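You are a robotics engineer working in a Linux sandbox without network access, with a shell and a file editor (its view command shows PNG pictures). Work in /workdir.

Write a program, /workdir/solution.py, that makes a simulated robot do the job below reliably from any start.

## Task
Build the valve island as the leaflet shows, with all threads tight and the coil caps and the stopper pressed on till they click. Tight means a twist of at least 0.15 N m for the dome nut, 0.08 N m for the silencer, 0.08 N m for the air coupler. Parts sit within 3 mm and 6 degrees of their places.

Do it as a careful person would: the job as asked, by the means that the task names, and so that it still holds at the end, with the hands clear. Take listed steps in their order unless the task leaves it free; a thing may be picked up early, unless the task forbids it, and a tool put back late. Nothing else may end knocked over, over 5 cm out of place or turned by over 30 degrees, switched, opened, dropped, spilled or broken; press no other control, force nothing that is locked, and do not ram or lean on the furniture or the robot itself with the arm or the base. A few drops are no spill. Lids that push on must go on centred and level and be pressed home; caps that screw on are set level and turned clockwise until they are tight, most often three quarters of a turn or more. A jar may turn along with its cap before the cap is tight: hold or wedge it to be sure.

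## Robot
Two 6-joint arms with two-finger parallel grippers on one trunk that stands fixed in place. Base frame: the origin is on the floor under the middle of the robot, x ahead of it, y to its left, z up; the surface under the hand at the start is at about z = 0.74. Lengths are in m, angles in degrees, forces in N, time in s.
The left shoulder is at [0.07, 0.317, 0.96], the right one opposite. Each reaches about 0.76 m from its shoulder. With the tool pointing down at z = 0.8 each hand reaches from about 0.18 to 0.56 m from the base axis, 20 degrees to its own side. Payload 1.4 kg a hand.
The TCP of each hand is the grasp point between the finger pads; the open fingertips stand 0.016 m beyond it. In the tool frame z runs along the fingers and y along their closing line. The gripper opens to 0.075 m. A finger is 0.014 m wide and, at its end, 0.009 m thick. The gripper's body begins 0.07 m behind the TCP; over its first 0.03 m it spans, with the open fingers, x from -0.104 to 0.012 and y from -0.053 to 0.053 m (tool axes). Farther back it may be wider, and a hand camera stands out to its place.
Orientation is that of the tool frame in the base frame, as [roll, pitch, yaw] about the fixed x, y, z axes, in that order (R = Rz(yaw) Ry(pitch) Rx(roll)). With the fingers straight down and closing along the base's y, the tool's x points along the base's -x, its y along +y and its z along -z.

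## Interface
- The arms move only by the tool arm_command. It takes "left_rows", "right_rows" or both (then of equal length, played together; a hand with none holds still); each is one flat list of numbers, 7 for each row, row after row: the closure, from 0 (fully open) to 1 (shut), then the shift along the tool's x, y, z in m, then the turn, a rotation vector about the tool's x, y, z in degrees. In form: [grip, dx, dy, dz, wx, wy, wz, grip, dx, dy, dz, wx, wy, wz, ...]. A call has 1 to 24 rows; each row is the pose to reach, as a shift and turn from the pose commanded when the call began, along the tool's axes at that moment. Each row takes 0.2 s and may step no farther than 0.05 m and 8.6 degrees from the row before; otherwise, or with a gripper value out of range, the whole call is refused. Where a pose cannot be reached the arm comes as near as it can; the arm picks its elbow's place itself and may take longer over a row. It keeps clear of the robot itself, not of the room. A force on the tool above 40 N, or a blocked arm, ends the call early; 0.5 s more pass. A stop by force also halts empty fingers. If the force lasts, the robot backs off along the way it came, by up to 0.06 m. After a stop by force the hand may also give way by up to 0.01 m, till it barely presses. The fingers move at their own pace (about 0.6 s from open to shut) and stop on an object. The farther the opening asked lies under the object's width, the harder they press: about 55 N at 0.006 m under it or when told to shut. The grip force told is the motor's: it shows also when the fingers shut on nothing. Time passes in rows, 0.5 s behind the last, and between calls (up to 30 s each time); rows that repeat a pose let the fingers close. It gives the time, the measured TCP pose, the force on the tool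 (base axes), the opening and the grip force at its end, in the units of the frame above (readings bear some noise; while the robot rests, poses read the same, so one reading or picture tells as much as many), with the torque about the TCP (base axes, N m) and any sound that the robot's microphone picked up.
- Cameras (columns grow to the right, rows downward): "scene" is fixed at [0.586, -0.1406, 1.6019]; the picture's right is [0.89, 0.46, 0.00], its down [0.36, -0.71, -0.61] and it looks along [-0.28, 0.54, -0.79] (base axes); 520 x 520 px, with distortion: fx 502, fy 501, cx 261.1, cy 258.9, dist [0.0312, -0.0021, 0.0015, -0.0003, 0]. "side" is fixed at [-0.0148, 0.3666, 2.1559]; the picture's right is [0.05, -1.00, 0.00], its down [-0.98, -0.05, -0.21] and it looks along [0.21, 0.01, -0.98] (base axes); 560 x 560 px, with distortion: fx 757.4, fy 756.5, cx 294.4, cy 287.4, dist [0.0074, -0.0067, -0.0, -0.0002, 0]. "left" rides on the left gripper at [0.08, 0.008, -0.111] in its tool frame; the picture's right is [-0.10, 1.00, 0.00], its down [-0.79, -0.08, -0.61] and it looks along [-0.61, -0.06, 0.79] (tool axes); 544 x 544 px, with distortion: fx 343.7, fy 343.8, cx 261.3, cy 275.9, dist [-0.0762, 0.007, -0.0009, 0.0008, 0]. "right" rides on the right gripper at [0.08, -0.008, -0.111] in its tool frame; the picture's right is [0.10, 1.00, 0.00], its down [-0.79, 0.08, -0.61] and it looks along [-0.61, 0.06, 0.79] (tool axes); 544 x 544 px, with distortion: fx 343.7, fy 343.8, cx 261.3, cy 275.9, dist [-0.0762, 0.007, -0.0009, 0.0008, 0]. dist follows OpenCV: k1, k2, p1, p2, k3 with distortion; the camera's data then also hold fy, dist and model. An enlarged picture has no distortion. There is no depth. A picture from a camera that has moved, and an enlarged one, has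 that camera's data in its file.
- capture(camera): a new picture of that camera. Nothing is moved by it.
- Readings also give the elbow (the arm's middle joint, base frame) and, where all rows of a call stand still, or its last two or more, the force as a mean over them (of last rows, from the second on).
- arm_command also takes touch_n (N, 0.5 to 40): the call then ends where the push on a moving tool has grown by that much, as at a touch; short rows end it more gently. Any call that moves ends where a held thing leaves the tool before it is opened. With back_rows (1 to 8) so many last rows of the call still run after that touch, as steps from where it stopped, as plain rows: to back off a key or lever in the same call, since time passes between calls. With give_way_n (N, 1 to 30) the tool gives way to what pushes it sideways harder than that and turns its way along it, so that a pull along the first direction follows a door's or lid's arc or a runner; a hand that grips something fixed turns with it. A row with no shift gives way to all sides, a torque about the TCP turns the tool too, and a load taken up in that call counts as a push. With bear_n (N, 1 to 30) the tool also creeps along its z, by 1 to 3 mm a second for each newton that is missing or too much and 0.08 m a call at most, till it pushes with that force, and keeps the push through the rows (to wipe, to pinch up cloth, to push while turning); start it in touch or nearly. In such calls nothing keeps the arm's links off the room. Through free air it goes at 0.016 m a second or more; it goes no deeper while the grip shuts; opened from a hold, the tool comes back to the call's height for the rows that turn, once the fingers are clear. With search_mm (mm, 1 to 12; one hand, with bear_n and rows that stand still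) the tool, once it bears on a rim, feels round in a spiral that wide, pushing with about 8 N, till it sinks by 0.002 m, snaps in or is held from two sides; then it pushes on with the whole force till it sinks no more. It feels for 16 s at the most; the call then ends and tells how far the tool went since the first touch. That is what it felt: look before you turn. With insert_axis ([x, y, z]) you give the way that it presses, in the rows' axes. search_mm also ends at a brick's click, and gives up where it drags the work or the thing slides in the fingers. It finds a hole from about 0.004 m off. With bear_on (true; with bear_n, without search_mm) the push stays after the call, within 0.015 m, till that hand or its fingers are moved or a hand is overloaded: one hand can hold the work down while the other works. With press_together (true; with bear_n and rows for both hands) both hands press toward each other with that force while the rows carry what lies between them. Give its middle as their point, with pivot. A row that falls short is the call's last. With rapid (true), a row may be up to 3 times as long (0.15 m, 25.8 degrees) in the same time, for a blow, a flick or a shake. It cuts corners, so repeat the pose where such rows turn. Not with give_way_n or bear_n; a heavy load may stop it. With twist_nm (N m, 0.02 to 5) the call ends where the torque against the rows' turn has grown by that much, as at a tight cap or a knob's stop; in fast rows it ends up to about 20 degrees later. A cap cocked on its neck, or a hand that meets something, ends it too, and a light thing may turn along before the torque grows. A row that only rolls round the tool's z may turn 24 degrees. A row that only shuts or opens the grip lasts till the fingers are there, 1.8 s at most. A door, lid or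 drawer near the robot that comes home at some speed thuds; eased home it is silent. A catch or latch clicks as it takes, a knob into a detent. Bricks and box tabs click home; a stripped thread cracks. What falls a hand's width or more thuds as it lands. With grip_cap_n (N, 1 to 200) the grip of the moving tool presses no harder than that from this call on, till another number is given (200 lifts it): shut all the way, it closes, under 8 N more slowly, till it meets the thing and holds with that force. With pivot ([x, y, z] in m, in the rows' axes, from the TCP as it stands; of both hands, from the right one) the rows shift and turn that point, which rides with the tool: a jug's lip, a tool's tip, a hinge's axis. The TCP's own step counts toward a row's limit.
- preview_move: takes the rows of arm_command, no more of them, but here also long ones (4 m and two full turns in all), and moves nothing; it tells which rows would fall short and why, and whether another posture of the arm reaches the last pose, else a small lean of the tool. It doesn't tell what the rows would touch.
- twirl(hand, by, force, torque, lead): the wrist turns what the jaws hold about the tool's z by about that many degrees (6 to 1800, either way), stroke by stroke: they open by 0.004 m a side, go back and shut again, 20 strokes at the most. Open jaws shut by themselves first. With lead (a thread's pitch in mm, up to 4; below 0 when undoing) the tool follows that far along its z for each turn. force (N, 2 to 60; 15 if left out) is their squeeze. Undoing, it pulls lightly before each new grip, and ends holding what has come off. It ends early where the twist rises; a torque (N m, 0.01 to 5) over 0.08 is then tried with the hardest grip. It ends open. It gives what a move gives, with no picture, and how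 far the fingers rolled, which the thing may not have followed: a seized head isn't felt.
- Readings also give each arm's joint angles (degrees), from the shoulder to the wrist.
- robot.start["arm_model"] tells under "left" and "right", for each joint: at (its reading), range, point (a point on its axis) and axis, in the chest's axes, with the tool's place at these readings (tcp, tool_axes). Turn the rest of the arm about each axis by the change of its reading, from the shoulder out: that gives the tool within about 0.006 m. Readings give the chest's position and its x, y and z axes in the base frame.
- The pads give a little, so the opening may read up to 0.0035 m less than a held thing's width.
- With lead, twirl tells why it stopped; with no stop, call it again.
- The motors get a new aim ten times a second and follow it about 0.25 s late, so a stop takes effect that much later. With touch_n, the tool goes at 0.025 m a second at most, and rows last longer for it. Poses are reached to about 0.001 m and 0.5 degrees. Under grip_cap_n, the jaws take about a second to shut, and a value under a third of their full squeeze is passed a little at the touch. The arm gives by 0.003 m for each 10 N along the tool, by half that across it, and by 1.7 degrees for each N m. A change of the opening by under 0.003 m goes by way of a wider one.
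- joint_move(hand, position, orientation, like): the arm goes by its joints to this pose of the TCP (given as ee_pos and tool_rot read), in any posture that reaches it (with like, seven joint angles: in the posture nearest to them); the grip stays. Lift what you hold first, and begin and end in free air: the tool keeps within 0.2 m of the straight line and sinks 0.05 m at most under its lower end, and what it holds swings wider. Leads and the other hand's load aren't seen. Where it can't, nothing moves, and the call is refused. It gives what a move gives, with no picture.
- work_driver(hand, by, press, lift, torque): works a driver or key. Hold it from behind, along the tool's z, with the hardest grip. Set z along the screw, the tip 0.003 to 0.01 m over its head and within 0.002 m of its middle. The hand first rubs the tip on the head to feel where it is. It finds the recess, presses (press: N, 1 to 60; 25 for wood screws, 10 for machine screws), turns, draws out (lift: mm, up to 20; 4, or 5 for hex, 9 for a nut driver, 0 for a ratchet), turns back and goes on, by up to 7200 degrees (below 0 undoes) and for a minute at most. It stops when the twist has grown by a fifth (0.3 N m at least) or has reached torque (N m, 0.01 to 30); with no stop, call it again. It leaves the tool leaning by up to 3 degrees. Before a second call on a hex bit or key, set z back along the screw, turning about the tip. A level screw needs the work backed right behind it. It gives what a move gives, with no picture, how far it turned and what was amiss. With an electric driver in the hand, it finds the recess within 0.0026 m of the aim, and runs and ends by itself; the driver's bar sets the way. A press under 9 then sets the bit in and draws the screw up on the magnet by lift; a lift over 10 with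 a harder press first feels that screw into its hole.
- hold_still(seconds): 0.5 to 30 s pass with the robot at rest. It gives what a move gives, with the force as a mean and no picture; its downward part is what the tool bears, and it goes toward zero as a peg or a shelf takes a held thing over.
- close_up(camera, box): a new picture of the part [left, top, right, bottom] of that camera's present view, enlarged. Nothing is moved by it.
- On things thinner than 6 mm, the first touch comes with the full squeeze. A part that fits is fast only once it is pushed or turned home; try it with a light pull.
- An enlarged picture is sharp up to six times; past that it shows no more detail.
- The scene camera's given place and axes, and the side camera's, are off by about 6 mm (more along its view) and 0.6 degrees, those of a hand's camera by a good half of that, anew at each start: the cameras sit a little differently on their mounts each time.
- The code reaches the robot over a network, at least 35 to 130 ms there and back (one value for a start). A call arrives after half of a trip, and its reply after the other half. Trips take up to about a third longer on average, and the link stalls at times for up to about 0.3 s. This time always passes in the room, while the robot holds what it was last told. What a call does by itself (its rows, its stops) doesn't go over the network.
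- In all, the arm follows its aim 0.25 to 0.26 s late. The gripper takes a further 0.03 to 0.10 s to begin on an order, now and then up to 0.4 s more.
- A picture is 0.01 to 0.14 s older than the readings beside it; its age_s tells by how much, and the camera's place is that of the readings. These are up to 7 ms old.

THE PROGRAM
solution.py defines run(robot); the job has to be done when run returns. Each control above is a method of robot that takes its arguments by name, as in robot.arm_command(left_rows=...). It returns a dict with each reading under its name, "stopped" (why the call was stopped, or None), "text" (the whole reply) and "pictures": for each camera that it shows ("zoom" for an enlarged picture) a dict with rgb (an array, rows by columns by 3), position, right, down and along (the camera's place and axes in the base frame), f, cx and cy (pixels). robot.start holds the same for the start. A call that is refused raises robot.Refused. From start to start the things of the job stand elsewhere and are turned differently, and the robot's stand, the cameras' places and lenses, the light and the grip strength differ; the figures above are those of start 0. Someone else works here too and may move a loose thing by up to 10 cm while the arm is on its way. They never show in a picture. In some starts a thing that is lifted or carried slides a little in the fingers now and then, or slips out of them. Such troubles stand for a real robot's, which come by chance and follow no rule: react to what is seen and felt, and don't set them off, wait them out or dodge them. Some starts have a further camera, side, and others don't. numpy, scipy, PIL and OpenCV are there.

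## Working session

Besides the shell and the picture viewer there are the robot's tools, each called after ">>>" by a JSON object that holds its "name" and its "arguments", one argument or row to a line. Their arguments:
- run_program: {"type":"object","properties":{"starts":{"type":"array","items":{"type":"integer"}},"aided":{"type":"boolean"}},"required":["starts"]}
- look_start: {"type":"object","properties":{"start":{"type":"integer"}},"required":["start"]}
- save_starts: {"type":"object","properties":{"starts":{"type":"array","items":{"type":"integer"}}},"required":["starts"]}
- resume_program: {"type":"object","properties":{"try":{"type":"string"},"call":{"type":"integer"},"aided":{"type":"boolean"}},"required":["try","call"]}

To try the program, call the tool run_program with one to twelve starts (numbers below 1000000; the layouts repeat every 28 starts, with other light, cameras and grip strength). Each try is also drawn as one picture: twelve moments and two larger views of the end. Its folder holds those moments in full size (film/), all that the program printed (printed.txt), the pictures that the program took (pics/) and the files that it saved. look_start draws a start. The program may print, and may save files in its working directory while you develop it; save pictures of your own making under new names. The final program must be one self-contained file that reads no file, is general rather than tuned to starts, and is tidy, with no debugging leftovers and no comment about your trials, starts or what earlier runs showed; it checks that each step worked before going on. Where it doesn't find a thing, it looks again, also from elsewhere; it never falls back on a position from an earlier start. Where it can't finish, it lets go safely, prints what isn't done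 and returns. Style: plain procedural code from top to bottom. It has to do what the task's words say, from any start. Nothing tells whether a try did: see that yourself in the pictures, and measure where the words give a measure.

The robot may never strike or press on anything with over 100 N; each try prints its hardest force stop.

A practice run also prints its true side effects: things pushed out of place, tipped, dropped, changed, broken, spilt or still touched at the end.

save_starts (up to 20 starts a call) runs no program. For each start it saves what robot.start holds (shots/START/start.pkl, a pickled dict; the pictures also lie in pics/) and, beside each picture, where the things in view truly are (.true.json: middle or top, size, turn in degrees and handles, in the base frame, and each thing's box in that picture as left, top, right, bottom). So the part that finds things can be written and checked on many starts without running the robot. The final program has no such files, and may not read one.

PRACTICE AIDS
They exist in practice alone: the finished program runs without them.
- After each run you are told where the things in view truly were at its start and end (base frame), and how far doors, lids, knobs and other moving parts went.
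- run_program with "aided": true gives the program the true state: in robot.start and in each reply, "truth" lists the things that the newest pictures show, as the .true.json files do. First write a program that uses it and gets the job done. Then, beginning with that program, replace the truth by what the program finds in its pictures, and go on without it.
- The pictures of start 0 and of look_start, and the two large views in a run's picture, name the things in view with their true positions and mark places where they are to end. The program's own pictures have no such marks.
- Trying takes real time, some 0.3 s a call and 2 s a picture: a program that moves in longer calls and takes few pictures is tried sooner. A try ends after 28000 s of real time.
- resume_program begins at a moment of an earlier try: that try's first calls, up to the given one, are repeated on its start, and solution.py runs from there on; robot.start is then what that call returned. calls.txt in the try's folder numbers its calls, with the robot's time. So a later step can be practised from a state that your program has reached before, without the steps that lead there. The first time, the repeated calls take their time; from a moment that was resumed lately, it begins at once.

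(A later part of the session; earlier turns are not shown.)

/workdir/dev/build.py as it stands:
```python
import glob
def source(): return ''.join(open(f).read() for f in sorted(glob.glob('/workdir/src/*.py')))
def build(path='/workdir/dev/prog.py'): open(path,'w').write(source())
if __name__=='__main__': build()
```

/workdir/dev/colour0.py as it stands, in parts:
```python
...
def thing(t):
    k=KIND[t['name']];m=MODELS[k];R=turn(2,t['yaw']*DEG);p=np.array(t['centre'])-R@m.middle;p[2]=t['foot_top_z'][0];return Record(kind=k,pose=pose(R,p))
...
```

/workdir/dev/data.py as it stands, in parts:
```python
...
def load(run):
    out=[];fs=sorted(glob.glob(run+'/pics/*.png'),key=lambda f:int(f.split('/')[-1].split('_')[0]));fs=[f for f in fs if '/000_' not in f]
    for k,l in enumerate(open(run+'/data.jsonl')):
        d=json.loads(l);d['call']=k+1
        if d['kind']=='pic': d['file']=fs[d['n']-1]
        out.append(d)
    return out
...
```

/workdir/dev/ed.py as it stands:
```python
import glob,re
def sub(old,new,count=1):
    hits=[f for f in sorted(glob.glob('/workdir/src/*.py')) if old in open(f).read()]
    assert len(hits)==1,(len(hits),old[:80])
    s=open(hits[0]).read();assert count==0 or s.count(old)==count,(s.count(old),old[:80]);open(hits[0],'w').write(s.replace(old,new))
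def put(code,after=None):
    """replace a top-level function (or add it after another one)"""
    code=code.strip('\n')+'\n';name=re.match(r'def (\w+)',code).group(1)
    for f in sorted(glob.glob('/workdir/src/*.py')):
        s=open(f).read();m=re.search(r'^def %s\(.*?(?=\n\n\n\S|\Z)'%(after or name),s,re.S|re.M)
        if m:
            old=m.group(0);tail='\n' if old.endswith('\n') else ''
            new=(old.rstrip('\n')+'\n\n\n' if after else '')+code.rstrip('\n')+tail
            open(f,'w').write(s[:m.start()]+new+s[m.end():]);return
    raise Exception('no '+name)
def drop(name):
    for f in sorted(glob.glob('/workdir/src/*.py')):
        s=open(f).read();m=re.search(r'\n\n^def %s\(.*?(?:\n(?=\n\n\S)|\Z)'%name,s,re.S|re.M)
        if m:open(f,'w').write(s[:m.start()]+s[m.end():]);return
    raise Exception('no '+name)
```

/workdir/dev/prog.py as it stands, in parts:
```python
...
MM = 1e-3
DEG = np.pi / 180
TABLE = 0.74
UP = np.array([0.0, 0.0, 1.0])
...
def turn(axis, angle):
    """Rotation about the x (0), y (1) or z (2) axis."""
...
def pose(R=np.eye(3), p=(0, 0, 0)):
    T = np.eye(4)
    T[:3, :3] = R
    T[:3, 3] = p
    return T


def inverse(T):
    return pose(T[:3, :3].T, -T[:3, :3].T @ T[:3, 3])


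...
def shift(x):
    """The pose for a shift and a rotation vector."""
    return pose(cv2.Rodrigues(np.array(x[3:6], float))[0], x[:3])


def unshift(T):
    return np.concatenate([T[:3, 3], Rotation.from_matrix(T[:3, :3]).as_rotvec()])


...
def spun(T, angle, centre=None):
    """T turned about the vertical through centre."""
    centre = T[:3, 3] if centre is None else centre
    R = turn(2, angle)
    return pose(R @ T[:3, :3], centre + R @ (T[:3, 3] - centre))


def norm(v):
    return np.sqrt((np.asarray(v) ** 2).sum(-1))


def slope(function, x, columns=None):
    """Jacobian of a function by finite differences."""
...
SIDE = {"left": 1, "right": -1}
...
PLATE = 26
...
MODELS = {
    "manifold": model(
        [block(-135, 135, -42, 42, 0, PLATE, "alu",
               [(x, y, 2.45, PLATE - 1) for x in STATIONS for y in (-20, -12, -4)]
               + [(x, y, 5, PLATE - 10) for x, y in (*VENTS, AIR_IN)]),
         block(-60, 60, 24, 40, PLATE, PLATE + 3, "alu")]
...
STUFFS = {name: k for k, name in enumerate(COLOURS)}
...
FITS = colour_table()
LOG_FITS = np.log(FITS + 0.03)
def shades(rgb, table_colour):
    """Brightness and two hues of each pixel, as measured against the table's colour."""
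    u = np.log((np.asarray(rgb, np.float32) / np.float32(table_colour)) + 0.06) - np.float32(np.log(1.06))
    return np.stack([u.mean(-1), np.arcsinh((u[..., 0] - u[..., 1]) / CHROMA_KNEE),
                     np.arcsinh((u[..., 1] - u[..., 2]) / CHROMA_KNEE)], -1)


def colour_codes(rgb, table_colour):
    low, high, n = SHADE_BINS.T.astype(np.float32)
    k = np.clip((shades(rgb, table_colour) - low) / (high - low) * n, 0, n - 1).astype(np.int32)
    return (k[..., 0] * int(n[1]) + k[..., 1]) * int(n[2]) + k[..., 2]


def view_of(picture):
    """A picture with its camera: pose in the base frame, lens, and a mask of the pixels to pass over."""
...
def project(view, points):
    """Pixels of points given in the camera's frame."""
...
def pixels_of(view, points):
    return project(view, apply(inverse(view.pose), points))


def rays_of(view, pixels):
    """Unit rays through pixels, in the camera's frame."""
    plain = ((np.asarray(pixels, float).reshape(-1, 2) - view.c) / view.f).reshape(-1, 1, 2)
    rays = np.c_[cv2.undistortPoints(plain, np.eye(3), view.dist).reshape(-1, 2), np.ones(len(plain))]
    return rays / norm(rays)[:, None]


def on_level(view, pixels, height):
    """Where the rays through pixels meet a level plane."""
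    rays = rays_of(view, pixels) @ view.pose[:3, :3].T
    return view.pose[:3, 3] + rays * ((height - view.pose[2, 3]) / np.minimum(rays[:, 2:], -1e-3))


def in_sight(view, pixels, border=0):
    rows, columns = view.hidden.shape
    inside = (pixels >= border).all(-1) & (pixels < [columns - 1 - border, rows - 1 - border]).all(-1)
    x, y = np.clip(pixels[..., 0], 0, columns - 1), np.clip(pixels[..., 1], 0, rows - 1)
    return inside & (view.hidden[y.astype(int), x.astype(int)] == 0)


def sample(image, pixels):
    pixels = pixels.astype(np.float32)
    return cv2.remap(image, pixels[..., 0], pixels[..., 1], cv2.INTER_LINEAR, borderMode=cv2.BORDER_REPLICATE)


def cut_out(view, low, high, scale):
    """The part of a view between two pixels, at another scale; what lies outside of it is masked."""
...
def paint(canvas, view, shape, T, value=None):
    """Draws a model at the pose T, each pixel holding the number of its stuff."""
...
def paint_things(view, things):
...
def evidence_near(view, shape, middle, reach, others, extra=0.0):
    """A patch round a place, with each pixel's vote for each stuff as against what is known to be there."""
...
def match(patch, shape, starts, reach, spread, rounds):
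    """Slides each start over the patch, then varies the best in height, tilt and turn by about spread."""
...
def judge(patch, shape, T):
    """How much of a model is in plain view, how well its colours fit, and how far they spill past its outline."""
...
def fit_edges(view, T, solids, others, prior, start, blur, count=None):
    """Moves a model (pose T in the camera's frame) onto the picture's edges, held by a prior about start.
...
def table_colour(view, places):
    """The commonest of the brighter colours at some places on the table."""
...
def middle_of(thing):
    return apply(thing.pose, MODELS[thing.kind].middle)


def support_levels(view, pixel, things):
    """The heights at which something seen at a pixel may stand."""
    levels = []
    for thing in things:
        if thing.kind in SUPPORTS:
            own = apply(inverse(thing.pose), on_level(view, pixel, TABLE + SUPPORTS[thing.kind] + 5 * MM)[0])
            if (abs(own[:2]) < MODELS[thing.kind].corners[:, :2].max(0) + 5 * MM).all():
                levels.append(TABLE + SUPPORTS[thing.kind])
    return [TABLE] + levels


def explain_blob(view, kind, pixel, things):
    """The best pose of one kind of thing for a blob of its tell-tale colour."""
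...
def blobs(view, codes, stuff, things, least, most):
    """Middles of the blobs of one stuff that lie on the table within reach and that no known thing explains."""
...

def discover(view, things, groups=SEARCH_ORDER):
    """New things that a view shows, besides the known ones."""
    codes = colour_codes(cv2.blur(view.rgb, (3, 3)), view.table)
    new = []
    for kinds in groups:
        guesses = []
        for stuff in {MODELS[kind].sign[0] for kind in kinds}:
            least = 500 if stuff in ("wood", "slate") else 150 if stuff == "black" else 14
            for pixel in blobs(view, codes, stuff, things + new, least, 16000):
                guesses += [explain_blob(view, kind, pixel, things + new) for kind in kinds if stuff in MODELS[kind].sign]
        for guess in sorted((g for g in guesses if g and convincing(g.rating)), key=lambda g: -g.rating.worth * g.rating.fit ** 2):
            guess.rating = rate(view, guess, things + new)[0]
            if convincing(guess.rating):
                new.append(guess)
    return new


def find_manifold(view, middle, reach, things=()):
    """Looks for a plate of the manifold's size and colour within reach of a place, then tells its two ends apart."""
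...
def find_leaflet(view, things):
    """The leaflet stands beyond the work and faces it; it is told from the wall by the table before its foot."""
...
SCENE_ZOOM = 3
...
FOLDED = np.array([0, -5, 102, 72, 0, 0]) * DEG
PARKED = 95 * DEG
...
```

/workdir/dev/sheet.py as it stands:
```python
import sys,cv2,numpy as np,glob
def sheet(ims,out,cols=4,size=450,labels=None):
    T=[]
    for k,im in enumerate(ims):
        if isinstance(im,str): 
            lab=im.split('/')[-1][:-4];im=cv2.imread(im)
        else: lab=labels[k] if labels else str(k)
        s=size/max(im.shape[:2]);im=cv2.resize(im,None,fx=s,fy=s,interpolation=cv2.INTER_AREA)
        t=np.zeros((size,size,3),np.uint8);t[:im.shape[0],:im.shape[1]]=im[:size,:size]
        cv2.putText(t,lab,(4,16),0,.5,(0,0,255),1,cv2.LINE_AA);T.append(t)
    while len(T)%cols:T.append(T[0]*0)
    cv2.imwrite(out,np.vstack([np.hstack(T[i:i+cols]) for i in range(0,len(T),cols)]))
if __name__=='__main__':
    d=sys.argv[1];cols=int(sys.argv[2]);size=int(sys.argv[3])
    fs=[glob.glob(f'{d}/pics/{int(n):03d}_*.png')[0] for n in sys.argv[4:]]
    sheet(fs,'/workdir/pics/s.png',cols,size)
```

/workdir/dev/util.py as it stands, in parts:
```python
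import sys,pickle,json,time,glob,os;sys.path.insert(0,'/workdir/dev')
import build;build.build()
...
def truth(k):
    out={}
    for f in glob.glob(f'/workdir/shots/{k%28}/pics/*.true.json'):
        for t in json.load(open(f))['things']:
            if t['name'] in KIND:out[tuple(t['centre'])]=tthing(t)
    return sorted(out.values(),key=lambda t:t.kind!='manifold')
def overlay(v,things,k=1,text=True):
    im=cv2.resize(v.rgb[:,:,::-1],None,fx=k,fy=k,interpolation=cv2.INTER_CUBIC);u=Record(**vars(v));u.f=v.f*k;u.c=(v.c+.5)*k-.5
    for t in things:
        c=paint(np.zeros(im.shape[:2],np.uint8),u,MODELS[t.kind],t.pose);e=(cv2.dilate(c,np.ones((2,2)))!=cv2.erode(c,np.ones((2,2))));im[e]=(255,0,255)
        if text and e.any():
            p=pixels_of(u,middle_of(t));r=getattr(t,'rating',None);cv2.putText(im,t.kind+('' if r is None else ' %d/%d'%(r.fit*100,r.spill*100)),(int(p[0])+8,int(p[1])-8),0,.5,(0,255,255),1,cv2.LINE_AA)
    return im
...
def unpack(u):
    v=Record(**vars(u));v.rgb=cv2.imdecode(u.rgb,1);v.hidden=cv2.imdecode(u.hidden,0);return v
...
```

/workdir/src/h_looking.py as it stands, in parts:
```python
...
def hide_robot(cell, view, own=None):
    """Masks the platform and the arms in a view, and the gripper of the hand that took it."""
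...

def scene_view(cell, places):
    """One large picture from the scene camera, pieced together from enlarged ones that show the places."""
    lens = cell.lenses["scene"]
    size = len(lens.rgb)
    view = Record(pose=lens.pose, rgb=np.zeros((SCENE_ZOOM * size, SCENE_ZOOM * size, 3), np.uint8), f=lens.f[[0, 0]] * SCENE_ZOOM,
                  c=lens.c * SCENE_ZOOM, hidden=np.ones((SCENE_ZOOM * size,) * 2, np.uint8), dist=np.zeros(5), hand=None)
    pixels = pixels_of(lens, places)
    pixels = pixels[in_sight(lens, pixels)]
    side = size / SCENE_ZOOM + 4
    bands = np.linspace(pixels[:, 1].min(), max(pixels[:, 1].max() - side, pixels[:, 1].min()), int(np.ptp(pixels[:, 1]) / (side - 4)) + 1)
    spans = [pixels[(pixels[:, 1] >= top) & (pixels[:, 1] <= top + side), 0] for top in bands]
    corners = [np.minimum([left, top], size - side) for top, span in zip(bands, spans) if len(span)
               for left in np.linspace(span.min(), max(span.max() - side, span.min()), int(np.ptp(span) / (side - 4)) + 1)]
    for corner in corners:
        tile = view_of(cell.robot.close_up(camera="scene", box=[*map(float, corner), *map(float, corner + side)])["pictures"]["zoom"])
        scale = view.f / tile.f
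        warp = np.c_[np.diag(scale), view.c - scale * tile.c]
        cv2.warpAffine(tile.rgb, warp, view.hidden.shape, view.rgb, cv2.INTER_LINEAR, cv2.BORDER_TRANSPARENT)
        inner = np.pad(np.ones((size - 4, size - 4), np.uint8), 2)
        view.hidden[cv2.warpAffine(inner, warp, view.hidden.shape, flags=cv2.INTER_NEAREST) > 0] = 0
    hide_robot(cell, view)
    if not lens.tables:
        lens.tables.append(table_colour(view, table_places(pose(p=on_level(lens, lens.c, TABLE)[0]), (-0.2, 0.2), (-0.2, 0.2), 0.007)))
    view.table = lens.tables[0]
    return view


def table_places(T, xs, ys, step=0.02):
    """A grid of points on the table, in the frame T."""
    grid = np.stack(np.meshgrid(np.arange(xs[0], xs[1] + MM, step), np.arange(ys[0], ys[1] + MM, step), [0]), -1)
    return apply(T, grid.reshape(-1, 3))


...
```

```bash
cd /workdir; cat > dev/t.py <<'E'
from util import *
ims=[]
for k in [0,1,2,4,5,8,10,12,17,18,21,27]:
    v=unpack(pickle.load(open(f'runs/011_start{k}/scene0.pkl','rb')));tr=truth(k)[0]
    m=find_manifold(v,np.array([.4,.1,TABLE]),.45)
    p=evidence_near(v,MODELS['manifold'],tr.pose[:3,3],.03,[]);T=match(p,MODELS['manifold'],[tr.pose],.02,[0,0,0,0],0)[1];r=judge(p,MODELS['manifold'],T)
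    c=paint(np.zeros_like(v.hidden),v,MODELS['manifold'],T);s=shades(v.rgb,v.table)[c==STUFFS['alu']]
    print(k,v.table,m and (m.pose[:2,3]-tr.pose[:2,3])/MM,m and round(m.rating.fit,2),'true fit %.2f worth %d'%(r.fit,r.worth),np.percentile(s,[15,50,85],axis=0).T.ravel())
    if k in(4,8,10,12,18,0):
        th=[m or tr];th.append(find_leaflet(v,th));im=overlay(v,th);im[v.hidden>0]//=2;ims.append(im)
sheet(ims,'pics/s.png',3,560)
E
rm -f pics/s.png;OMP_NUM_THREADS=1 python dev/t.py; grep -h -E "measure|STOP" runs/011_start10/log.txt | cut -c1-150|head -12; grep -c "manifold OK" runs/011_*/log.txt | tr '\n' ' ';grep  "FAIL" runs/011_*/log.txt | grep -v start10| cut -c1-120
```

```text
0 [148. 149. 143.] [-0.69 -0.12] 0.76 true fit 0.75 worth 6501 [-0.63  0.34  0.46 -0.03  0.12  0.18 -0.29 -0.29 -0.12]
1 [142. 150. 147.] None None true fit 0.59 worth -33366 [ 0.09  0.19  0.21  0.07  0.08  0.21 -0.21 -0.16 -0.16]
2 [135. 140. 139.] [ 7.82 -6.09] 0.68 true fit 0.68 worth -2089 [-0.64  0.25  0.4   0.    0.15  0.22 -0.28 -0.21 -0.06]
4 [142. 148. 154.] [ -8.25 -13.1 ] 0.68 true fit 0.68 worth -11940 [-0.17  0.24  0.29  0.03  0.24  0.25 -0.17 -0.09 -0.05]
5 [121. 139. 156.] [ -9.53 -23.95] 0.73 true fit 0.73 worth -2455 [-0.23  0.05  0.14 -0.06  0.14  0.22 -0.43 -0.37 -0.2 ]
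8 [116. 116. 114.] None None true fit 0.43 worth -7058 [-0.6   0.57  0.59  0.    0.19  0.26 -0.12 -0.02  0.05]
10 [123. 131. 133.] [ 38.23 916.98] 0.78 true fit 0.75 worth 3008 [-0.25  0.09  0.18  0.03  0.18  0.22 -0.43 -0.36 -0.22]
12 [152. 155. 150.] [616.22 776.4 ] 0.89 true fit 0.64 worth -15800 [-0.53  0.06  0.21 -0.01  0.15  0.24 -0.26 -0.26 -0.08]
17 [120. 129. 126.] [-18.7  -5.8] 0.82 true fit 0.82 worth 22108 [-0.23  0.26  0.32  0.03  0.19  0.28 -0.43 -0.37 -0.18]
18 [120. 130. 134.] [ 695.29 -834.23] 0.9 true fit 0.72 worth 432 [-0.23  0.06  0.17  0.03  0.24  0.29 -0.41 -0.34 -0.21]
21 [141. 141. 139.] [ 0.24 -7.09] 0.7 true fit 0.69 worth -4143 [-0.6   0.43  0.45  0.    0.18  0.18 -0.15 -0.08 -0.08]
27 [133. 137. 138.] [ 4.54 -2.  ] 0.82 true fit 0.84 worth 15243 [-0.02  0.1   0.16  0.13  0.28  0.28 -0.43 -0.39 -0.28]
[13 14/20/2]   measure 1 fingers OK q 0.52 sup 87 strain 1.3 moved [-0.61  2.89 -0.26] [-0.1   0.12 -0.08]
[14 14/22/3]   measure 2 manifold FAIL q 0.00 sup 0 strain 0.0 moved [0. 0. 0.] [0. 0. 0.]
[16 16/24/3]   measure 3 fingers OK q 0.55 sup 65 strain 0.1 moved [ 0.02 -0.    0.01] [0.01 0.11 0.03]
[17 16/26/3]   measure 4 manifold FAIL q 0.00 sup 0 strain 0.0 moved [0. 0. 0.] [0. 0. 0.]
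[19 19/28/3]   measure 5 fingers OK q 0.53 sup 88 strain 0.1 moved [-0.02  0.01 -0.02] [0.02 0.1  0.02]
[20 19/30/3]   measure 6 manifold FAIL q 0.00 sup 0 strain 0.0 moved [0. 0. 0.] [0. 0. 0.]
[22 21/33/4]   measure 7 manifold FAIL q 0.00 sup 0 strain 0.0 moved [0. 0. 0.] [0. 0. 0.]
[24 23/36/4]   measure 8 manifold FAIL q 0.00 sup 0 strain 0.0 moved [0. 0. 0.] [0. 0. 0.]
[26 25/39/4]   measure 9 manifold FAIL q 0.00 sup 0 strain 0.0 moved [0. 0. 0.] [0. 0. 0.]
[28 27/43/5]   measure 10 manifold FAIL q 0.00 sup 0 strain 0.0 moved [0. 0. 0.] [0. 0. 0.]
[30 29/45/5]   measure 11 manifold FAIL q 0.00 sup 0 strain 0.0 moved [0. 0. 0.] [0. 0. 0.]
[32 32/49/5]   measure 12 manifold FAIL q 0.06 sup 11 strain -1.0 moved [0. 0. 0.] [0. 0. 0.]
runs/011_start0/log.txt:6 runs/011_start1/log.txt:12 runs/011_start10/log.txt:0 runs/011_start12/log.txt:0 runs/011_start17/log.txt:12 runs/011_start18/log.txt:0 runs/011_start2/log.txt:12 runs/011_start21/log.txt:12 runs/011_start27/log.txt:6 runs/011_start4/log.txt:0 runs/011_start5/log.txt:11 runs/011_start8/log.txt:0 runs/011_start1/log.txt:[15 16/21/2]   measure 2 manifold FAIL q 0.00 sup 0 strain 0.0 moved [0. 0. 0.] [0. 0. 0.]
runs/011_start1/log.txt:[18 18/25/3]   measure 4 manifold FAIL q 0.18 sup 53 strain -1.0 moved [0. 0. 0.] [0. 0. 0.]
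runs/011_start1/log.txt:[21 20/29/3]   measure 6 manifold FAIL q 0.10 sup 57 strain -1.0 moved [0. 0. 0.] [0. 0. 0.]
runs/011_start1/log.txt:[37 52/59/5]   measure 14 manifold FAIL q 0.00 sup 0 strain 0.0 moved [0. 0. 0.] [0. 0. 0.]
runs/011_start1/log.txt:[42 58/68/5]   measure 17 fingers FAIL q 0.30 sup 44 strain -1.0 moved [0. 0. 0.] [0. 0. 0.]
runs/011_start1/log.txt:[48 69/79/6]   measure 20 manifold FAIL q 0.16 sup 114 strain -1.0 moved [0. 0. 0.] [0. 0. 0.]
runs/011_start1/log.txt:[54 80/90/7]   measure 23 manifold FAIL q 0.17 sup 134 strain -1.0 moved [0. 0. 0.] [0. 0. 0.]
runs/011_start5/log.txt:[14 16/23/2]   measure 2 manifold FAIL q 0.09 sup 13 strain -1.0 moved [0. 0. 0.] [0. 0. 0.]
runs/011_start5/log.txt:[17 18/27/3]   measure 4 manifold FAIL q 0.17 sup 41 strain -1.0 moved [0. 0. 0.] [0. 0. 0.]
runs/011_start5/log.txt:[20 20/31/3]   measure 6 manifold FAIL q 0.16 sup 51 strain -1.0 moved [0. 0. 0.] [0. 0. 0.]
runs/011_start5/log.txt:[22 23/34/4]   measure 7 manifold FAIL q 0.27 sup 122 strain -1.0 moved [0. 0. 0.] [0. 0. 0.]
```

View /workdir/pics/s.png

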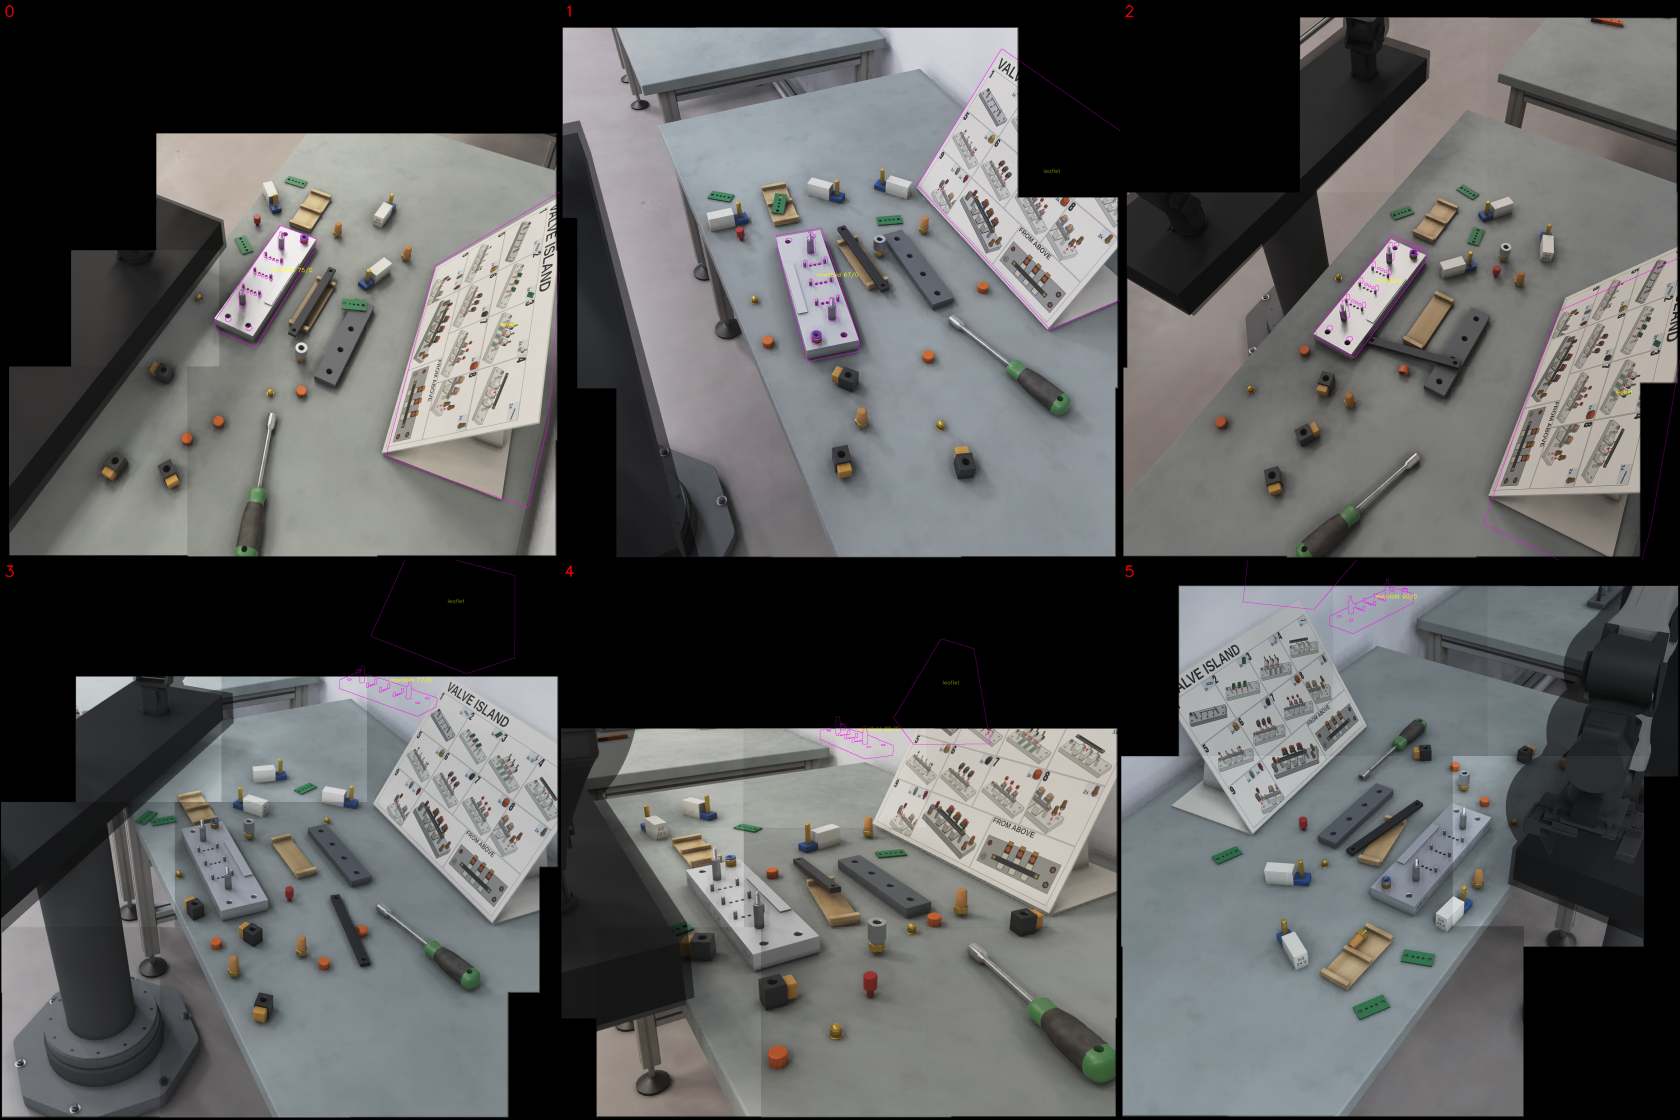

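```bash
cd /workdir; ls runs/011_start10/pics | head -8 | tr '\n' ' '; ls runs/011_start10; head -c 600 runs/011_start10/pics/003_*.json; sed -n 1,8p runs/011_start10/calls.txt | cut -c1-200; du -sh runs; df -h /workdir | tail -1
```

```text
000_left.json 000_left.png 000_right.json 000_right.png 000_scene.json 000_scene.png 000_side.json 000_side.png calls.txt
end.pkl
film
film.png
log.txt
m
pics
printed.txt
prog_used.py
scene.pkl
scene0.pkl
solution.py
texts.txt
1 4.0 s arm_command
2 8.4 s arm_command
3 8.5 s close_up
4 8.6 s close_up
5 8.7 s close_up
6 8.7 s close_up
7 8.8 s close_up
8 8.9 s close_up
433M	runs
/dev/vda        252G  2.0G   80G   3% /head: cannot open 'runs/011_start10/pics/003_*.json' for reading: No such file or directory
```

```bash
cd /workdir; ls runs/011_start10/pics | tail -n +9 | head -30 | tr '\n' ' '; cat $(ls runs/011_start10/pics/*zoom*.json | head -1); grep close_up runs/011_start10/texts.txt | head -2
cat > dev/t.py <<'E'
from util import *
def pfile(f):
    p=json.load(open(f[:-3]+'json'));p['rgb']=cv2.imread(f)[:,:,::-1];return view_of(p)
for k in (10,12):
  full=pfile(f'runs/011_start{k}/pics/000_scene.png')
  for f in sorted(glob.glob(f'runs/011_start{k}/pics/*.png'))[4:]:
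    t=pfile(f)
    if len(t.rgb)!=len(full.rgb):break
    g=np.stack(np.meshgrid(*[np.arange(10,510,6.)]*2),-1).reshape(-1,2);u=project(full,rays_of(t,g))
    a=sample(cv2.blur(t.rgb,(9,9)),g[None])[0].astype(float)+.5;b=sample(cv2.blur(full.rgb,(3,3)),u[None])[0].astype(float)+.5
    m=b.mean(1);print(k,t.f,t.c,[np.median((a/b)[(m>lo)&(m<hi)],0).round(3).tolist() if ((m>lo)&(m<hi)).sum()>100 else '-' for lo,hi in((0,60),(60,110),(110,160),(160,250))])
E
OMP_NUM_THREADS=1 python dev/t.py
```

```text
004_zoom.json 004_zoom.png 005_zoom.json 005_zoom.png 006_zoom.json 006_zoom.png 007_zoom.json 007_zoom.png 008_zoom.json 008_zoom.png 009_zoom.json 009_zoom.png 010_zoom.json 010_zoom.png 011_zoom.json 011_zoom.png 012_zoom.json 012_zoom.png 015_zoom.json 015_zoom.png 016_left.json 016_left.png 018_zoom.json 018_zoom.png 019_left.json 019_left.png 021_zoom.json 021_zoom.png 022_left.json 022_left.png {"position": [0.9153, -1.0584, 1.563], "right": [0.9236, 0.3834, 0.0], "down": [0.2124, -0.5117, -0.8325], "along": [-0.3191, 0.7689, -0.554], "f": 2034.3, "cx": 559.1, "cy": 442.6, "age_s": 0.131}3 close_up {'camera': 'scene', 'box': [69.98320353243179, 107.8663051452391, 247.31653686576513, 285.1996384785724]} 
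4 close_up {'camera': 'scene', 'box': [205.57884177216968, 107.8663051452391, 382.912175105503, 285.1996384785724]} 
10 [2034.3 2034.3] [559.1 442.6] [[1.617, 1.622, 1.63], [1.579, 1.578, 1.575], [1.471, 1.444, 1.433], '-']
10 [2034.3 2034.3] [163.  442.6] [[2.05, 2.144, 2.121], [1.216, 1.216, 1.214], [1.166, 1.17, 1.172], [1.064, 1.056, 1.046]]
10 [2035.1 2035.1] [-232.9  442.9] ['-', [0.901, 0.896, 0.888], [0.911, 0.911, 0.913], [0.888, 0.889, 0.89]]
10 [2038. 2038.] [763.2 101.1] [[1.308, 1.31, 1.316], [1.298, 1.294, 1.293], [1.295, 1.297, 1.294], '-']
10 [2037.1 2037.1] [289.7 101. ] [[0.938, 0.939, 0.927], [0.97, 0.968, 0.968], [0.948, 0.951, 0.952], [0.962, 0.963, 0.971]]
10 [2037.1 2037.1] [-184.2  101. ] [[0.897, 0.881, 0.887], [0.877, 0.874, 0.87], [0.89, 0.892, 0.894], [0.881, 0.882, 0.882]]
10 [2044.5 2044.5] [ 764.3 -240.6] [[1.138, 1.141, 1.141], [1.132, 1.131, 1.133], [1.167, 1.168, 1.168], '-']
10 [2040.8 2040.8] [ 332.  -240.7] [[0.943, 0.943, 0.941], [0.941, 0.94, 0.94], [0.926, 0.926, 0.925], '-']
10 [2044.5 2044.5] [-100.9 -241.2] [[0.897, 0.881, 0.883], [0.868, 0.869, 0.861], [0.877, 0.88, 0.879], '-']
12 [1701.1 1701.1] [762.3 301.5] [[1.296, 1.289, 1.296], [1.209, 1.211, 1.213], [1.169, 1.163, 1.174], [1.156, 1.147, 1.161]]
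12 [1699.5 1699.5] [265.9 301.5] [[1.658, 1.734, 1.716], [1.086, 1.089, 1.084], [1.117, 1.119, 1.118], [1.029, 1.03, 1.035]]
12 [1701.1 1701.1] [-230.9  301.5] ['-', [0.945, 0.937, 0.934], [0.969, 0.971, 0.97], [0.958, 0.96, 0.96]]
12 [1704.9 1704.9] [763.1  30.3] [[1.366, 1.37, 1.376], [1.339, 1.34, 1.345], [1.247, 1.251, 1.251], '-']
12 [1703.3 1703.3] [265.9  30.2] [[1.019, 1.019, 1.024], [1.0, 1.0, 1.0], [0.985, 0.985, 0.984], [1.023, 1.023, 1.024]]
12 [1704.9 1704.9] [-231.8   30.3] [[0.965, 0.974, 0.974], [0.988, 0.979, 0.971], [0.977, 0.978, 0.977], [0.958, 0.96, 0.961]]
12 [1711.9 1711.9] [ 670.8 -241.2] [[1.225, 1.225, 1.225], [1.226, 1.23, 1.232], [1.251, 1.251, 1.258], '-']
12 [1704.9 1704.9] [ 219.2 -240. ] [[1.027, 1.028, 1.039], [1.019, 1.012, 1.019], [0.985, 0.985, 0.985], [1.035, 1.035, 1.035]]
12 [1712.7 1712.7] [-232.6 -241.2] [[1.022, 1.021, 1.019], [1.042, 1.045, 1.04], [0.992, 0.992, 0.992], '-']
```

```bash
cd /workdir; cat > /tmp/e.py <<'E'
import sys;sys.path.insert(0,'/workdir/dev')
from ed import *
put('''
def scene_view(cell, places):
    """One large picture from the scene camera, pieced together from enlarged ones that show the places."""
    lens = cell.lenses["scene"]
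    size = len(lens.rgb)
    side = size / SCENE_ZOOM + 5
    pixels = pixels_of(lens, places)
    pixels = pixels[in_sight(lens, pixels)]
    steps = lambda span: np.linspace(span.min(), max(span.max() - side, span.min()), int(np.ptp(span) / (side - 5)) + 1)
    tiles = []
    for top in steps(pixels[:, 1]):
        span = pixels[(pixels[:, 1] >= top) & (pixels[:, 1] <= top + side), 0]
        for left in steps(span) if len(span) else ():
            corner = np.minimum([left, top], size - side)
            reply = cell.robot.close_up(camera="scene", box=[*map(float, corner), *map(float, corner + side)])
            tiles.append(view_of(reply["pictures"]["zoom"]))
    view = piece_together(lens, tiles)
    hide_robot(cell, view)
    view.table = table_colour(view, table_places(pose(p=on_level(lens, lens.c, TABLE)[0]), (-0.22, 0.22), (-0.22, 0.22), 0.008))
    lens.tables.append(view.table)
    return view
''')
put('''
def piece_together(lens, tiles):
    """Joins enlarged pictures; each has its own exposure, and is matched to the others where they overlap."""
    size = (SCENE_ZOOM * len(lens.rgb),) * 2
    f, c = lens.f[[0, 0]] * SCENE_ZOOM, lens.c * SCENE_ZOOM
    rgb, filled = np.zeros((*size, 3), np.float16), np.zeros(size, bool)
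    gain = 1.0
    for tile in sorted(tiles, key=lambda tile: norm(tile.c - len(tile.rgb) / 2)):
        warp = np.c_[np.diag(f / tile.f), c - f / tile.f * tile.c]
        colours = cv2.warpAffine(tile.rgb, warp, size)
        inside = cv2.warpAffine(np.pad(np.ones(np.array(tile.hidden.shape) - 4, np.uint8), 2), warp, size, flags=cv2.INTER_NEAREST) > 0
        shared = inside & filled & (colours[..., 1] > 40) & (colours[..., 1] < 225)
        if shared.sum() > 200:
            gain = np.median(rgb[shared, 1].astype(np.float32) / colours[shared, 1])
        rgb[inside & ~filled] = colours[inside & ~filled] * gain
        filled |= inside
    return Record(pose=lens.pose, rgb=np.minimum(rgb + 0.5, 255).astype(np.uint8), hidden=(~filled).astype(np.uint8),
                  f=f, c=c, dist=np.zeros(5), hand=None)
''',after='shoot')
put('''
def plate_places(view, middle, reach):
    """Poses, best first, at which a plate of the manifold's size stands out from the table within reach of a place."""
    cell_size = 5 * MM
    marks = np.arange(-reach - 0.16, reach + 0.16, cell_size)
    places = np.stack(np.meshgrid(middle[0] + marks, middle[1] + marks, [TABLE + PLATE * MM]), -1)[:, :, 0]
    pixels = pixels_of(view, places)
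    codes = colour_codes(sample(cv2.blur(view.rgb, (5, 5)), pixels), view.table)
    votes = np.tanh(LOG_FITS[STUFFS["alu"], codes] - LOG_FITS[STUFFS["table"], codes] + 0.5) * (FITS[STUFFS["alu"], codes] > 0.05)
    votes = (np.maximum(votes, -0.3) * in_sight(view, pixels)).astype(np.float32)
    near = (norm((places - middle)[..., :2]) < reach).astype(np.uint8)
    x, y = np.meshgrid(*[np.arange(-34, 35) * cell_size] * 2)
    peaks = []
    for yaw in np.arange(0, 180, 3) * DEG:
        outside = np.maximum(abs(x * np.cos(yaw) + y * np.sin(yaw)) - 0.135, abs(y * np.cos(yaw) - x * np.sin(yaw)) - 0.042)
        kernel = np.where(outside < 0, 1, -1.0 * ((outside > 0.008) & (outside < 0.035))).astype(np.float32)
        _, height, _, (i, j) = cv2.minMaxLoc(cv2.filter2D(votes, -1, kernel, borderType=cv2.BORDER_CONSTANT), near)
        peaks.append((height, pose(turn(2, yaw), [*places[j, i, :2], TABLE])))
    poses = [T for _, T in sorted(peaks, key=lambda peak: -peak[0])]
    return [T for k, T in enumerate(poses) if all(norm((T - other)[:3, 3]) > 0.03 for other in poses[:k])]
''',after='discover')
put('''
def find_manifold(view, middle, reach, error, things=()):
    """The manifold within reach of a place, with the quality of its edges; the camera may be off by the angle error."""
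    shape, to_camera = MODELS["manifold"], inverse(view.pose)
    prior = np.diag(np.array([0.02, 0.02, 0.3 * error, error, error, 0.1]) ** -2.0)
    best = Record(quality=0.0)
    for place in plate_places(view, middle, reach)[:4]:
        patch = evidence_near(view, shape, place[:3, 3], 0.025, things)
        for T in (place, spun(place, np.pi)):
            T = to_camera @ match(patch, shape, [T], 0.02, [0.2 * error, 0.7 * error, 0.7 * error, 2 * DEG], 30)[1]
            for blur in (7, 4):
                fit = fit_edges(view, T, shape.solids, [], prior, T, blur)
                if fit is not None and fit.support > 100:
                    T, best = fit.pose, max(best, fit, key=lambda fit: fit.quality)
        if best.quality > 0.7:
            break
    return Record(kind="manifold", pose=view.pose @ best.pose, seat=np.eye(4), quality=best.quality) if best.quality > 0.5 else None
''')
E
python /tmp/e.py
cat >> dev/util.py <<'E'
def pfile(f):
    p=json.load(open(f[:-3]+'json'));p['rgb']=cv2.imread(f)[:,:,::-1];return view_of(p)
def mosaic(run):
    lens=pfile(f'/workdir/runs/{run}/pics/000_scene.png');tiles=[]
    for f in sorted(glob.glob(f'/workdir/runs/{run}/pics/*.png'),key=lambda f:int(f.split('/')[-1].split('_')[0])):
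        if '/000_' in f:continue
        t=pfile(f)
        if norm(t.pose[:3,3]-lens.pose[:3,3])>.01:break
        tiles.append(t)
    v=piece_together(lens,tiles);cell=Record(arms={h:Record(q=FOLDED+[SIDE[h]*PARKED,0,0,0,0,0]) for h in SIDE});hide_robot(cell,v)
    v.table=table_colour(v, table_places(pose(p=on_level(lens, lens.c, TABLE)[0]), (-0.22, 0.22), (-0.22, 0.22), 0.008));return v
RUNS=sorted(os.path.basename(d) for d in glob.glob('/workdir/runs/01[01]_*'))
E
cat > dev/t.py <<'E'
from util import *
ims=[]
for run in RUNS:
    k=int(run.split('start')[1])
    if k==16:continue
    v=mosaic(run);tr=truth(k)[0];t0=time.time()
    m=find_manifold(v,np.array([.4,.1,TABLE]),.42,.5*DEG)
    print(k,v.table,m and unshift(inverse(tr.pose)@m.pose)/np.repeat([MM,DEG],3),m and round(m.quality,2),round(time.time()-t0,1))
    if k in(4,8,10,12,18,1):
        th=[m or tr];th.append(find_leaflet(v,th));im=overlay(v,th);im[v.hidden>0]//=2;ims.append(im)
sheet(ims,'pics/s.png',3,500)
E
rm -f pics/s.png;OMP_NUM_THREADS=1 python dev/t.py
```

```text
9 [147. 156. 154.] [-3.05  1.53  4.49  0.37  0.08  0.35] 0.78 0.4
0 [150. 151. 144.] [-12.34  -8.06 -14.44  -0.17  -0.29   0.4 ] 0.77 0.4
1 [142. 150. 147.] [ -1.44 -11.65   6.2   -0.31   0.01   0.14] 0.79 0.4
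10 [118. 126. 129.] [ -8.82 -11.72   2.45  -0.02   0.09   0.26] 0.76 0.4
12 [153. 156. 150.] [ -0.55   0.78 -11.15   0.34  -0.29  -0.01] 0.64 1.3
17 [118. 127. 125.] [ -6.51 -19.29   2.78  -0.14   0.26   0.79] 0.79 0.4
18 [121. 130. 134.] [ 4.85  3.11  1.91 -0.27 -0.34  0.07] 0.71 0.4
2 [135. 140. 139.] [ 0.19  3.57 -3.64 -0.15 -0.06  0.22] 0.65 1.3
21 [141. 142. 140.] [ 9.59 -0.54  1.59 -0.23 -0.21 -0.3 ] 0.77 0.4
27 [134. 137. 138.] [ 0.83  5.52  3.27 -0.09 -0.12  0.21] 0.8 0.4
4 [142. 148. 153.] [-7.35  5.49 -9.19  0.03  0.35 -0.18] 0.78 0.4
5 [117. 135. 152.] [18.96  7.09  5.01  0.88 -0.61 -0.54] 0.71 0.4
8 [117. 118. 115.] [ 6.9   0.19 -5.05  0.17 -0.33 -0.25] 0.79 0.4
```

```bash
cd /workdir; cat > /tmp/e.py <<'E'
import sys;sys.path.insert(0,'/workdir/dev')
from ed import *
put('''
def snap_to_edges(view, thing, things, doubt):
    """Refines a thing's pose on the edges in a view, and gives their quality; doubt is along and about the base axes."""
    shape, to_camera = MODELS[thing.kind], inverse(view.pose)
    middle = middle_of(thing)
    centre, per_metre = pixels_of(view, middle), view.f[0] / norm(middle - view.pose[:3, 3])
    half = 1.6 * (shape.radius + 5 * MM) * per_metre + 10
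    scale = min(np.clip(45 / shape.radius, 1.4 / MM, 3 / MM) / per_metre, 2.0)
    patch = cut_out(view, np.maximum(centre - half, 0), np.minimum(centre + half, len(view.rgb)), scale)
    near = [(to_camera @ t.pose, MODELS[t.kind].solids) for t in things
            if t.kind != "leaflet" and norm(middle_of(t) - middle) < shape.radius + MODELS[t.kind].radius + 0.04]
    T = to_camera @ thing.pose
    prior = np.linalg.inv(spread_about(thing.pose, middle, doubt))
    fit = fit_edges(patch, T, shape.solids, near, prior, T, np.clip(1.2 * MM * per_metre * scale, 2, 4))
    if fit is None:
        return 0.0
    thing.pose = view.pose @ fit.pose
    return fit.quality
''',after='support_levels')
put('''
def spread_about(T, centre, doubt):
    """The covariance, in a pose's own frame, of shifts along the base axes and turns about them through centre."""
    own = inverse(T) @ pose(p=centre)
    A = slope(lambda x: unshift(own @ shift(x) @ inverse(own)), np.zeros(6)) * doubt
    return A @ A.T
''',after='slope')
E
python /tmp/e.py
cat > dev/t.py <<'E'
from util import *
ims=[];out={}
for run in RUNS:
    k=int(run.split('start')[1])
    if k==16:continue
    v=mosaic(run);tr=truth(k)
    m=find_manifold(v,np.array([.4,.1,TABLE]),.42,.5*DEG);v.pose=tr[0].pose@inverse(m.pose)@v.pose;m.pose=tr[0].pose
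    out[k]=v
    codes = colour_codes(cv2.blur(v.rgb, (3, 3)), v.table);G=[]
    for px in blobs(v,codes,'black',tr,150,16000):
        g=explain_blob(v,'driver',px,tr)
        if g:G.append(g)
    g=max(G,key=lambda g:g.rating.worth);q=snap_to_edges(v,g,[],[.005,.005,.002,.02,.02,.05]);print(k,g.rating,q)
    c=pixels_of(v,middle_of(g));u=cut_out(v,c-220,c+220,1.2);ims.append(overlay(u,[g]))
    if len(ims)==6:break
sheet(ims,'pics/s.png',3,528)
E
rm -f pics/s.png;OMP_NUM_THREADS=1 python dev/t.py | sed 's/np.float[0-9]*//g' | cut -c1-170
```

```text
Traceback (most recent call last):
  File "/workdir/dev/t.py", line 13, in <module>
    g=max(G,key=lambda g:g.rating.worth);q=snap_to_edges(v,g,[],[.005,.005,.002,.02,.02,.05]);print(k,g.rating,q)
ValueError: max() iterable argument is empty
```

View /workdir/pics/s.png

```text
The path /workdir/pics/s.png does not exist. Please provide a valid path.
```

```bash
cd /workdir; cat > dev/t.py <<'E'
from util import *
ims=[];out={}
for run in RUNS:
    k=int(run.split('start')[1])
    if k==16:continue
    v=mosaic(run);tr=truth(k)
    m=find_manifold(v,np.array([.4,.1,TABLE]),.42,.5*DEG);v.pose=tr[0].pose@inverse(m.pose)@v.pose;out[k]=v
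    if k in(9,1,4,17):
        s=shades(cv2.blur(v.rgb,(3,3)),v.table);g=(s[...,1]<-1.2)&(s[...,2]>.5)&(paint_things(v,tr)==0)&(v.hidden==0)
        n,lab,st,c=cv2.connectedComponentsWithStats(g.astype(np.uint8));o=np.argsort(-st[1:,4])[:2]+1;P=on_level(v,c[o],TABLE+.015)
        best=None
        for a,b in(P,P[::-1]):
            d=(b-a)/norm(b-a);X,Y=np.meshgrid(np.arange(-170,130,.2),np.arange(-25,25,.2));Q=a+X[...,None]*MM*d+Y[...,None]*MM*np.cross(UP,d);Q[...,2]=TABLE+.0125+X*MM*.045
            im=sample(v.rgb,pixels_of(v,Q));sd=im[110:140,250:700].std()
            if best is None or sd>best[0]:best=sd,im
        im=best[1];s=shades(im,v.table);print(k,[np.median(s[100:150,a:b].reshape(-1,3),0) for a,b in((820,880),(950,1150),(1230,1280))]);im=im[:,:,::-1].copy();im[:8,::50]=(0,0,255);im[::25,:8]=(0,0,255);ims.append(im)
pickle.dump(out,open('/tmp/mos.pkl','wb'));cv2.imwrite('pics/s.png',np.vstack(ims))
E
rm -f pics/s.png;OMP_NUM_THREADS=1 python dev/t.py | sed 's/np.float[0-9]*//g' | cut -c1-170
```

```text
9 [array([-0.61, -1.93,  1.93], dtype=float32), array([-0.53,  0.51,  0.18], dtype=float32), array([-0.19, -1.32,  1.46], dtype=float32)]
1 [array([-0.26, -1.48,  1.64], dtype=float32), array([-0.57,  0.49,  0.29], dtype=float32), array([-0.34, -1.64,  1.72], dtype=float32)]
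17 [array([-0.27, -1.87,  1.93], dtype=float32), array([-0.47,  0.53,  0.27], dtype=float32), array([-0.17, -1.52,  1.69], dtype=float32)]
4 [array([-0.4 , -1.87,  1.89], dtype=float32), array([-0.54,  0.48,  0.25], dtype=float32), array([-0.27, -1.55,  1.68], dtype=float32)]
```

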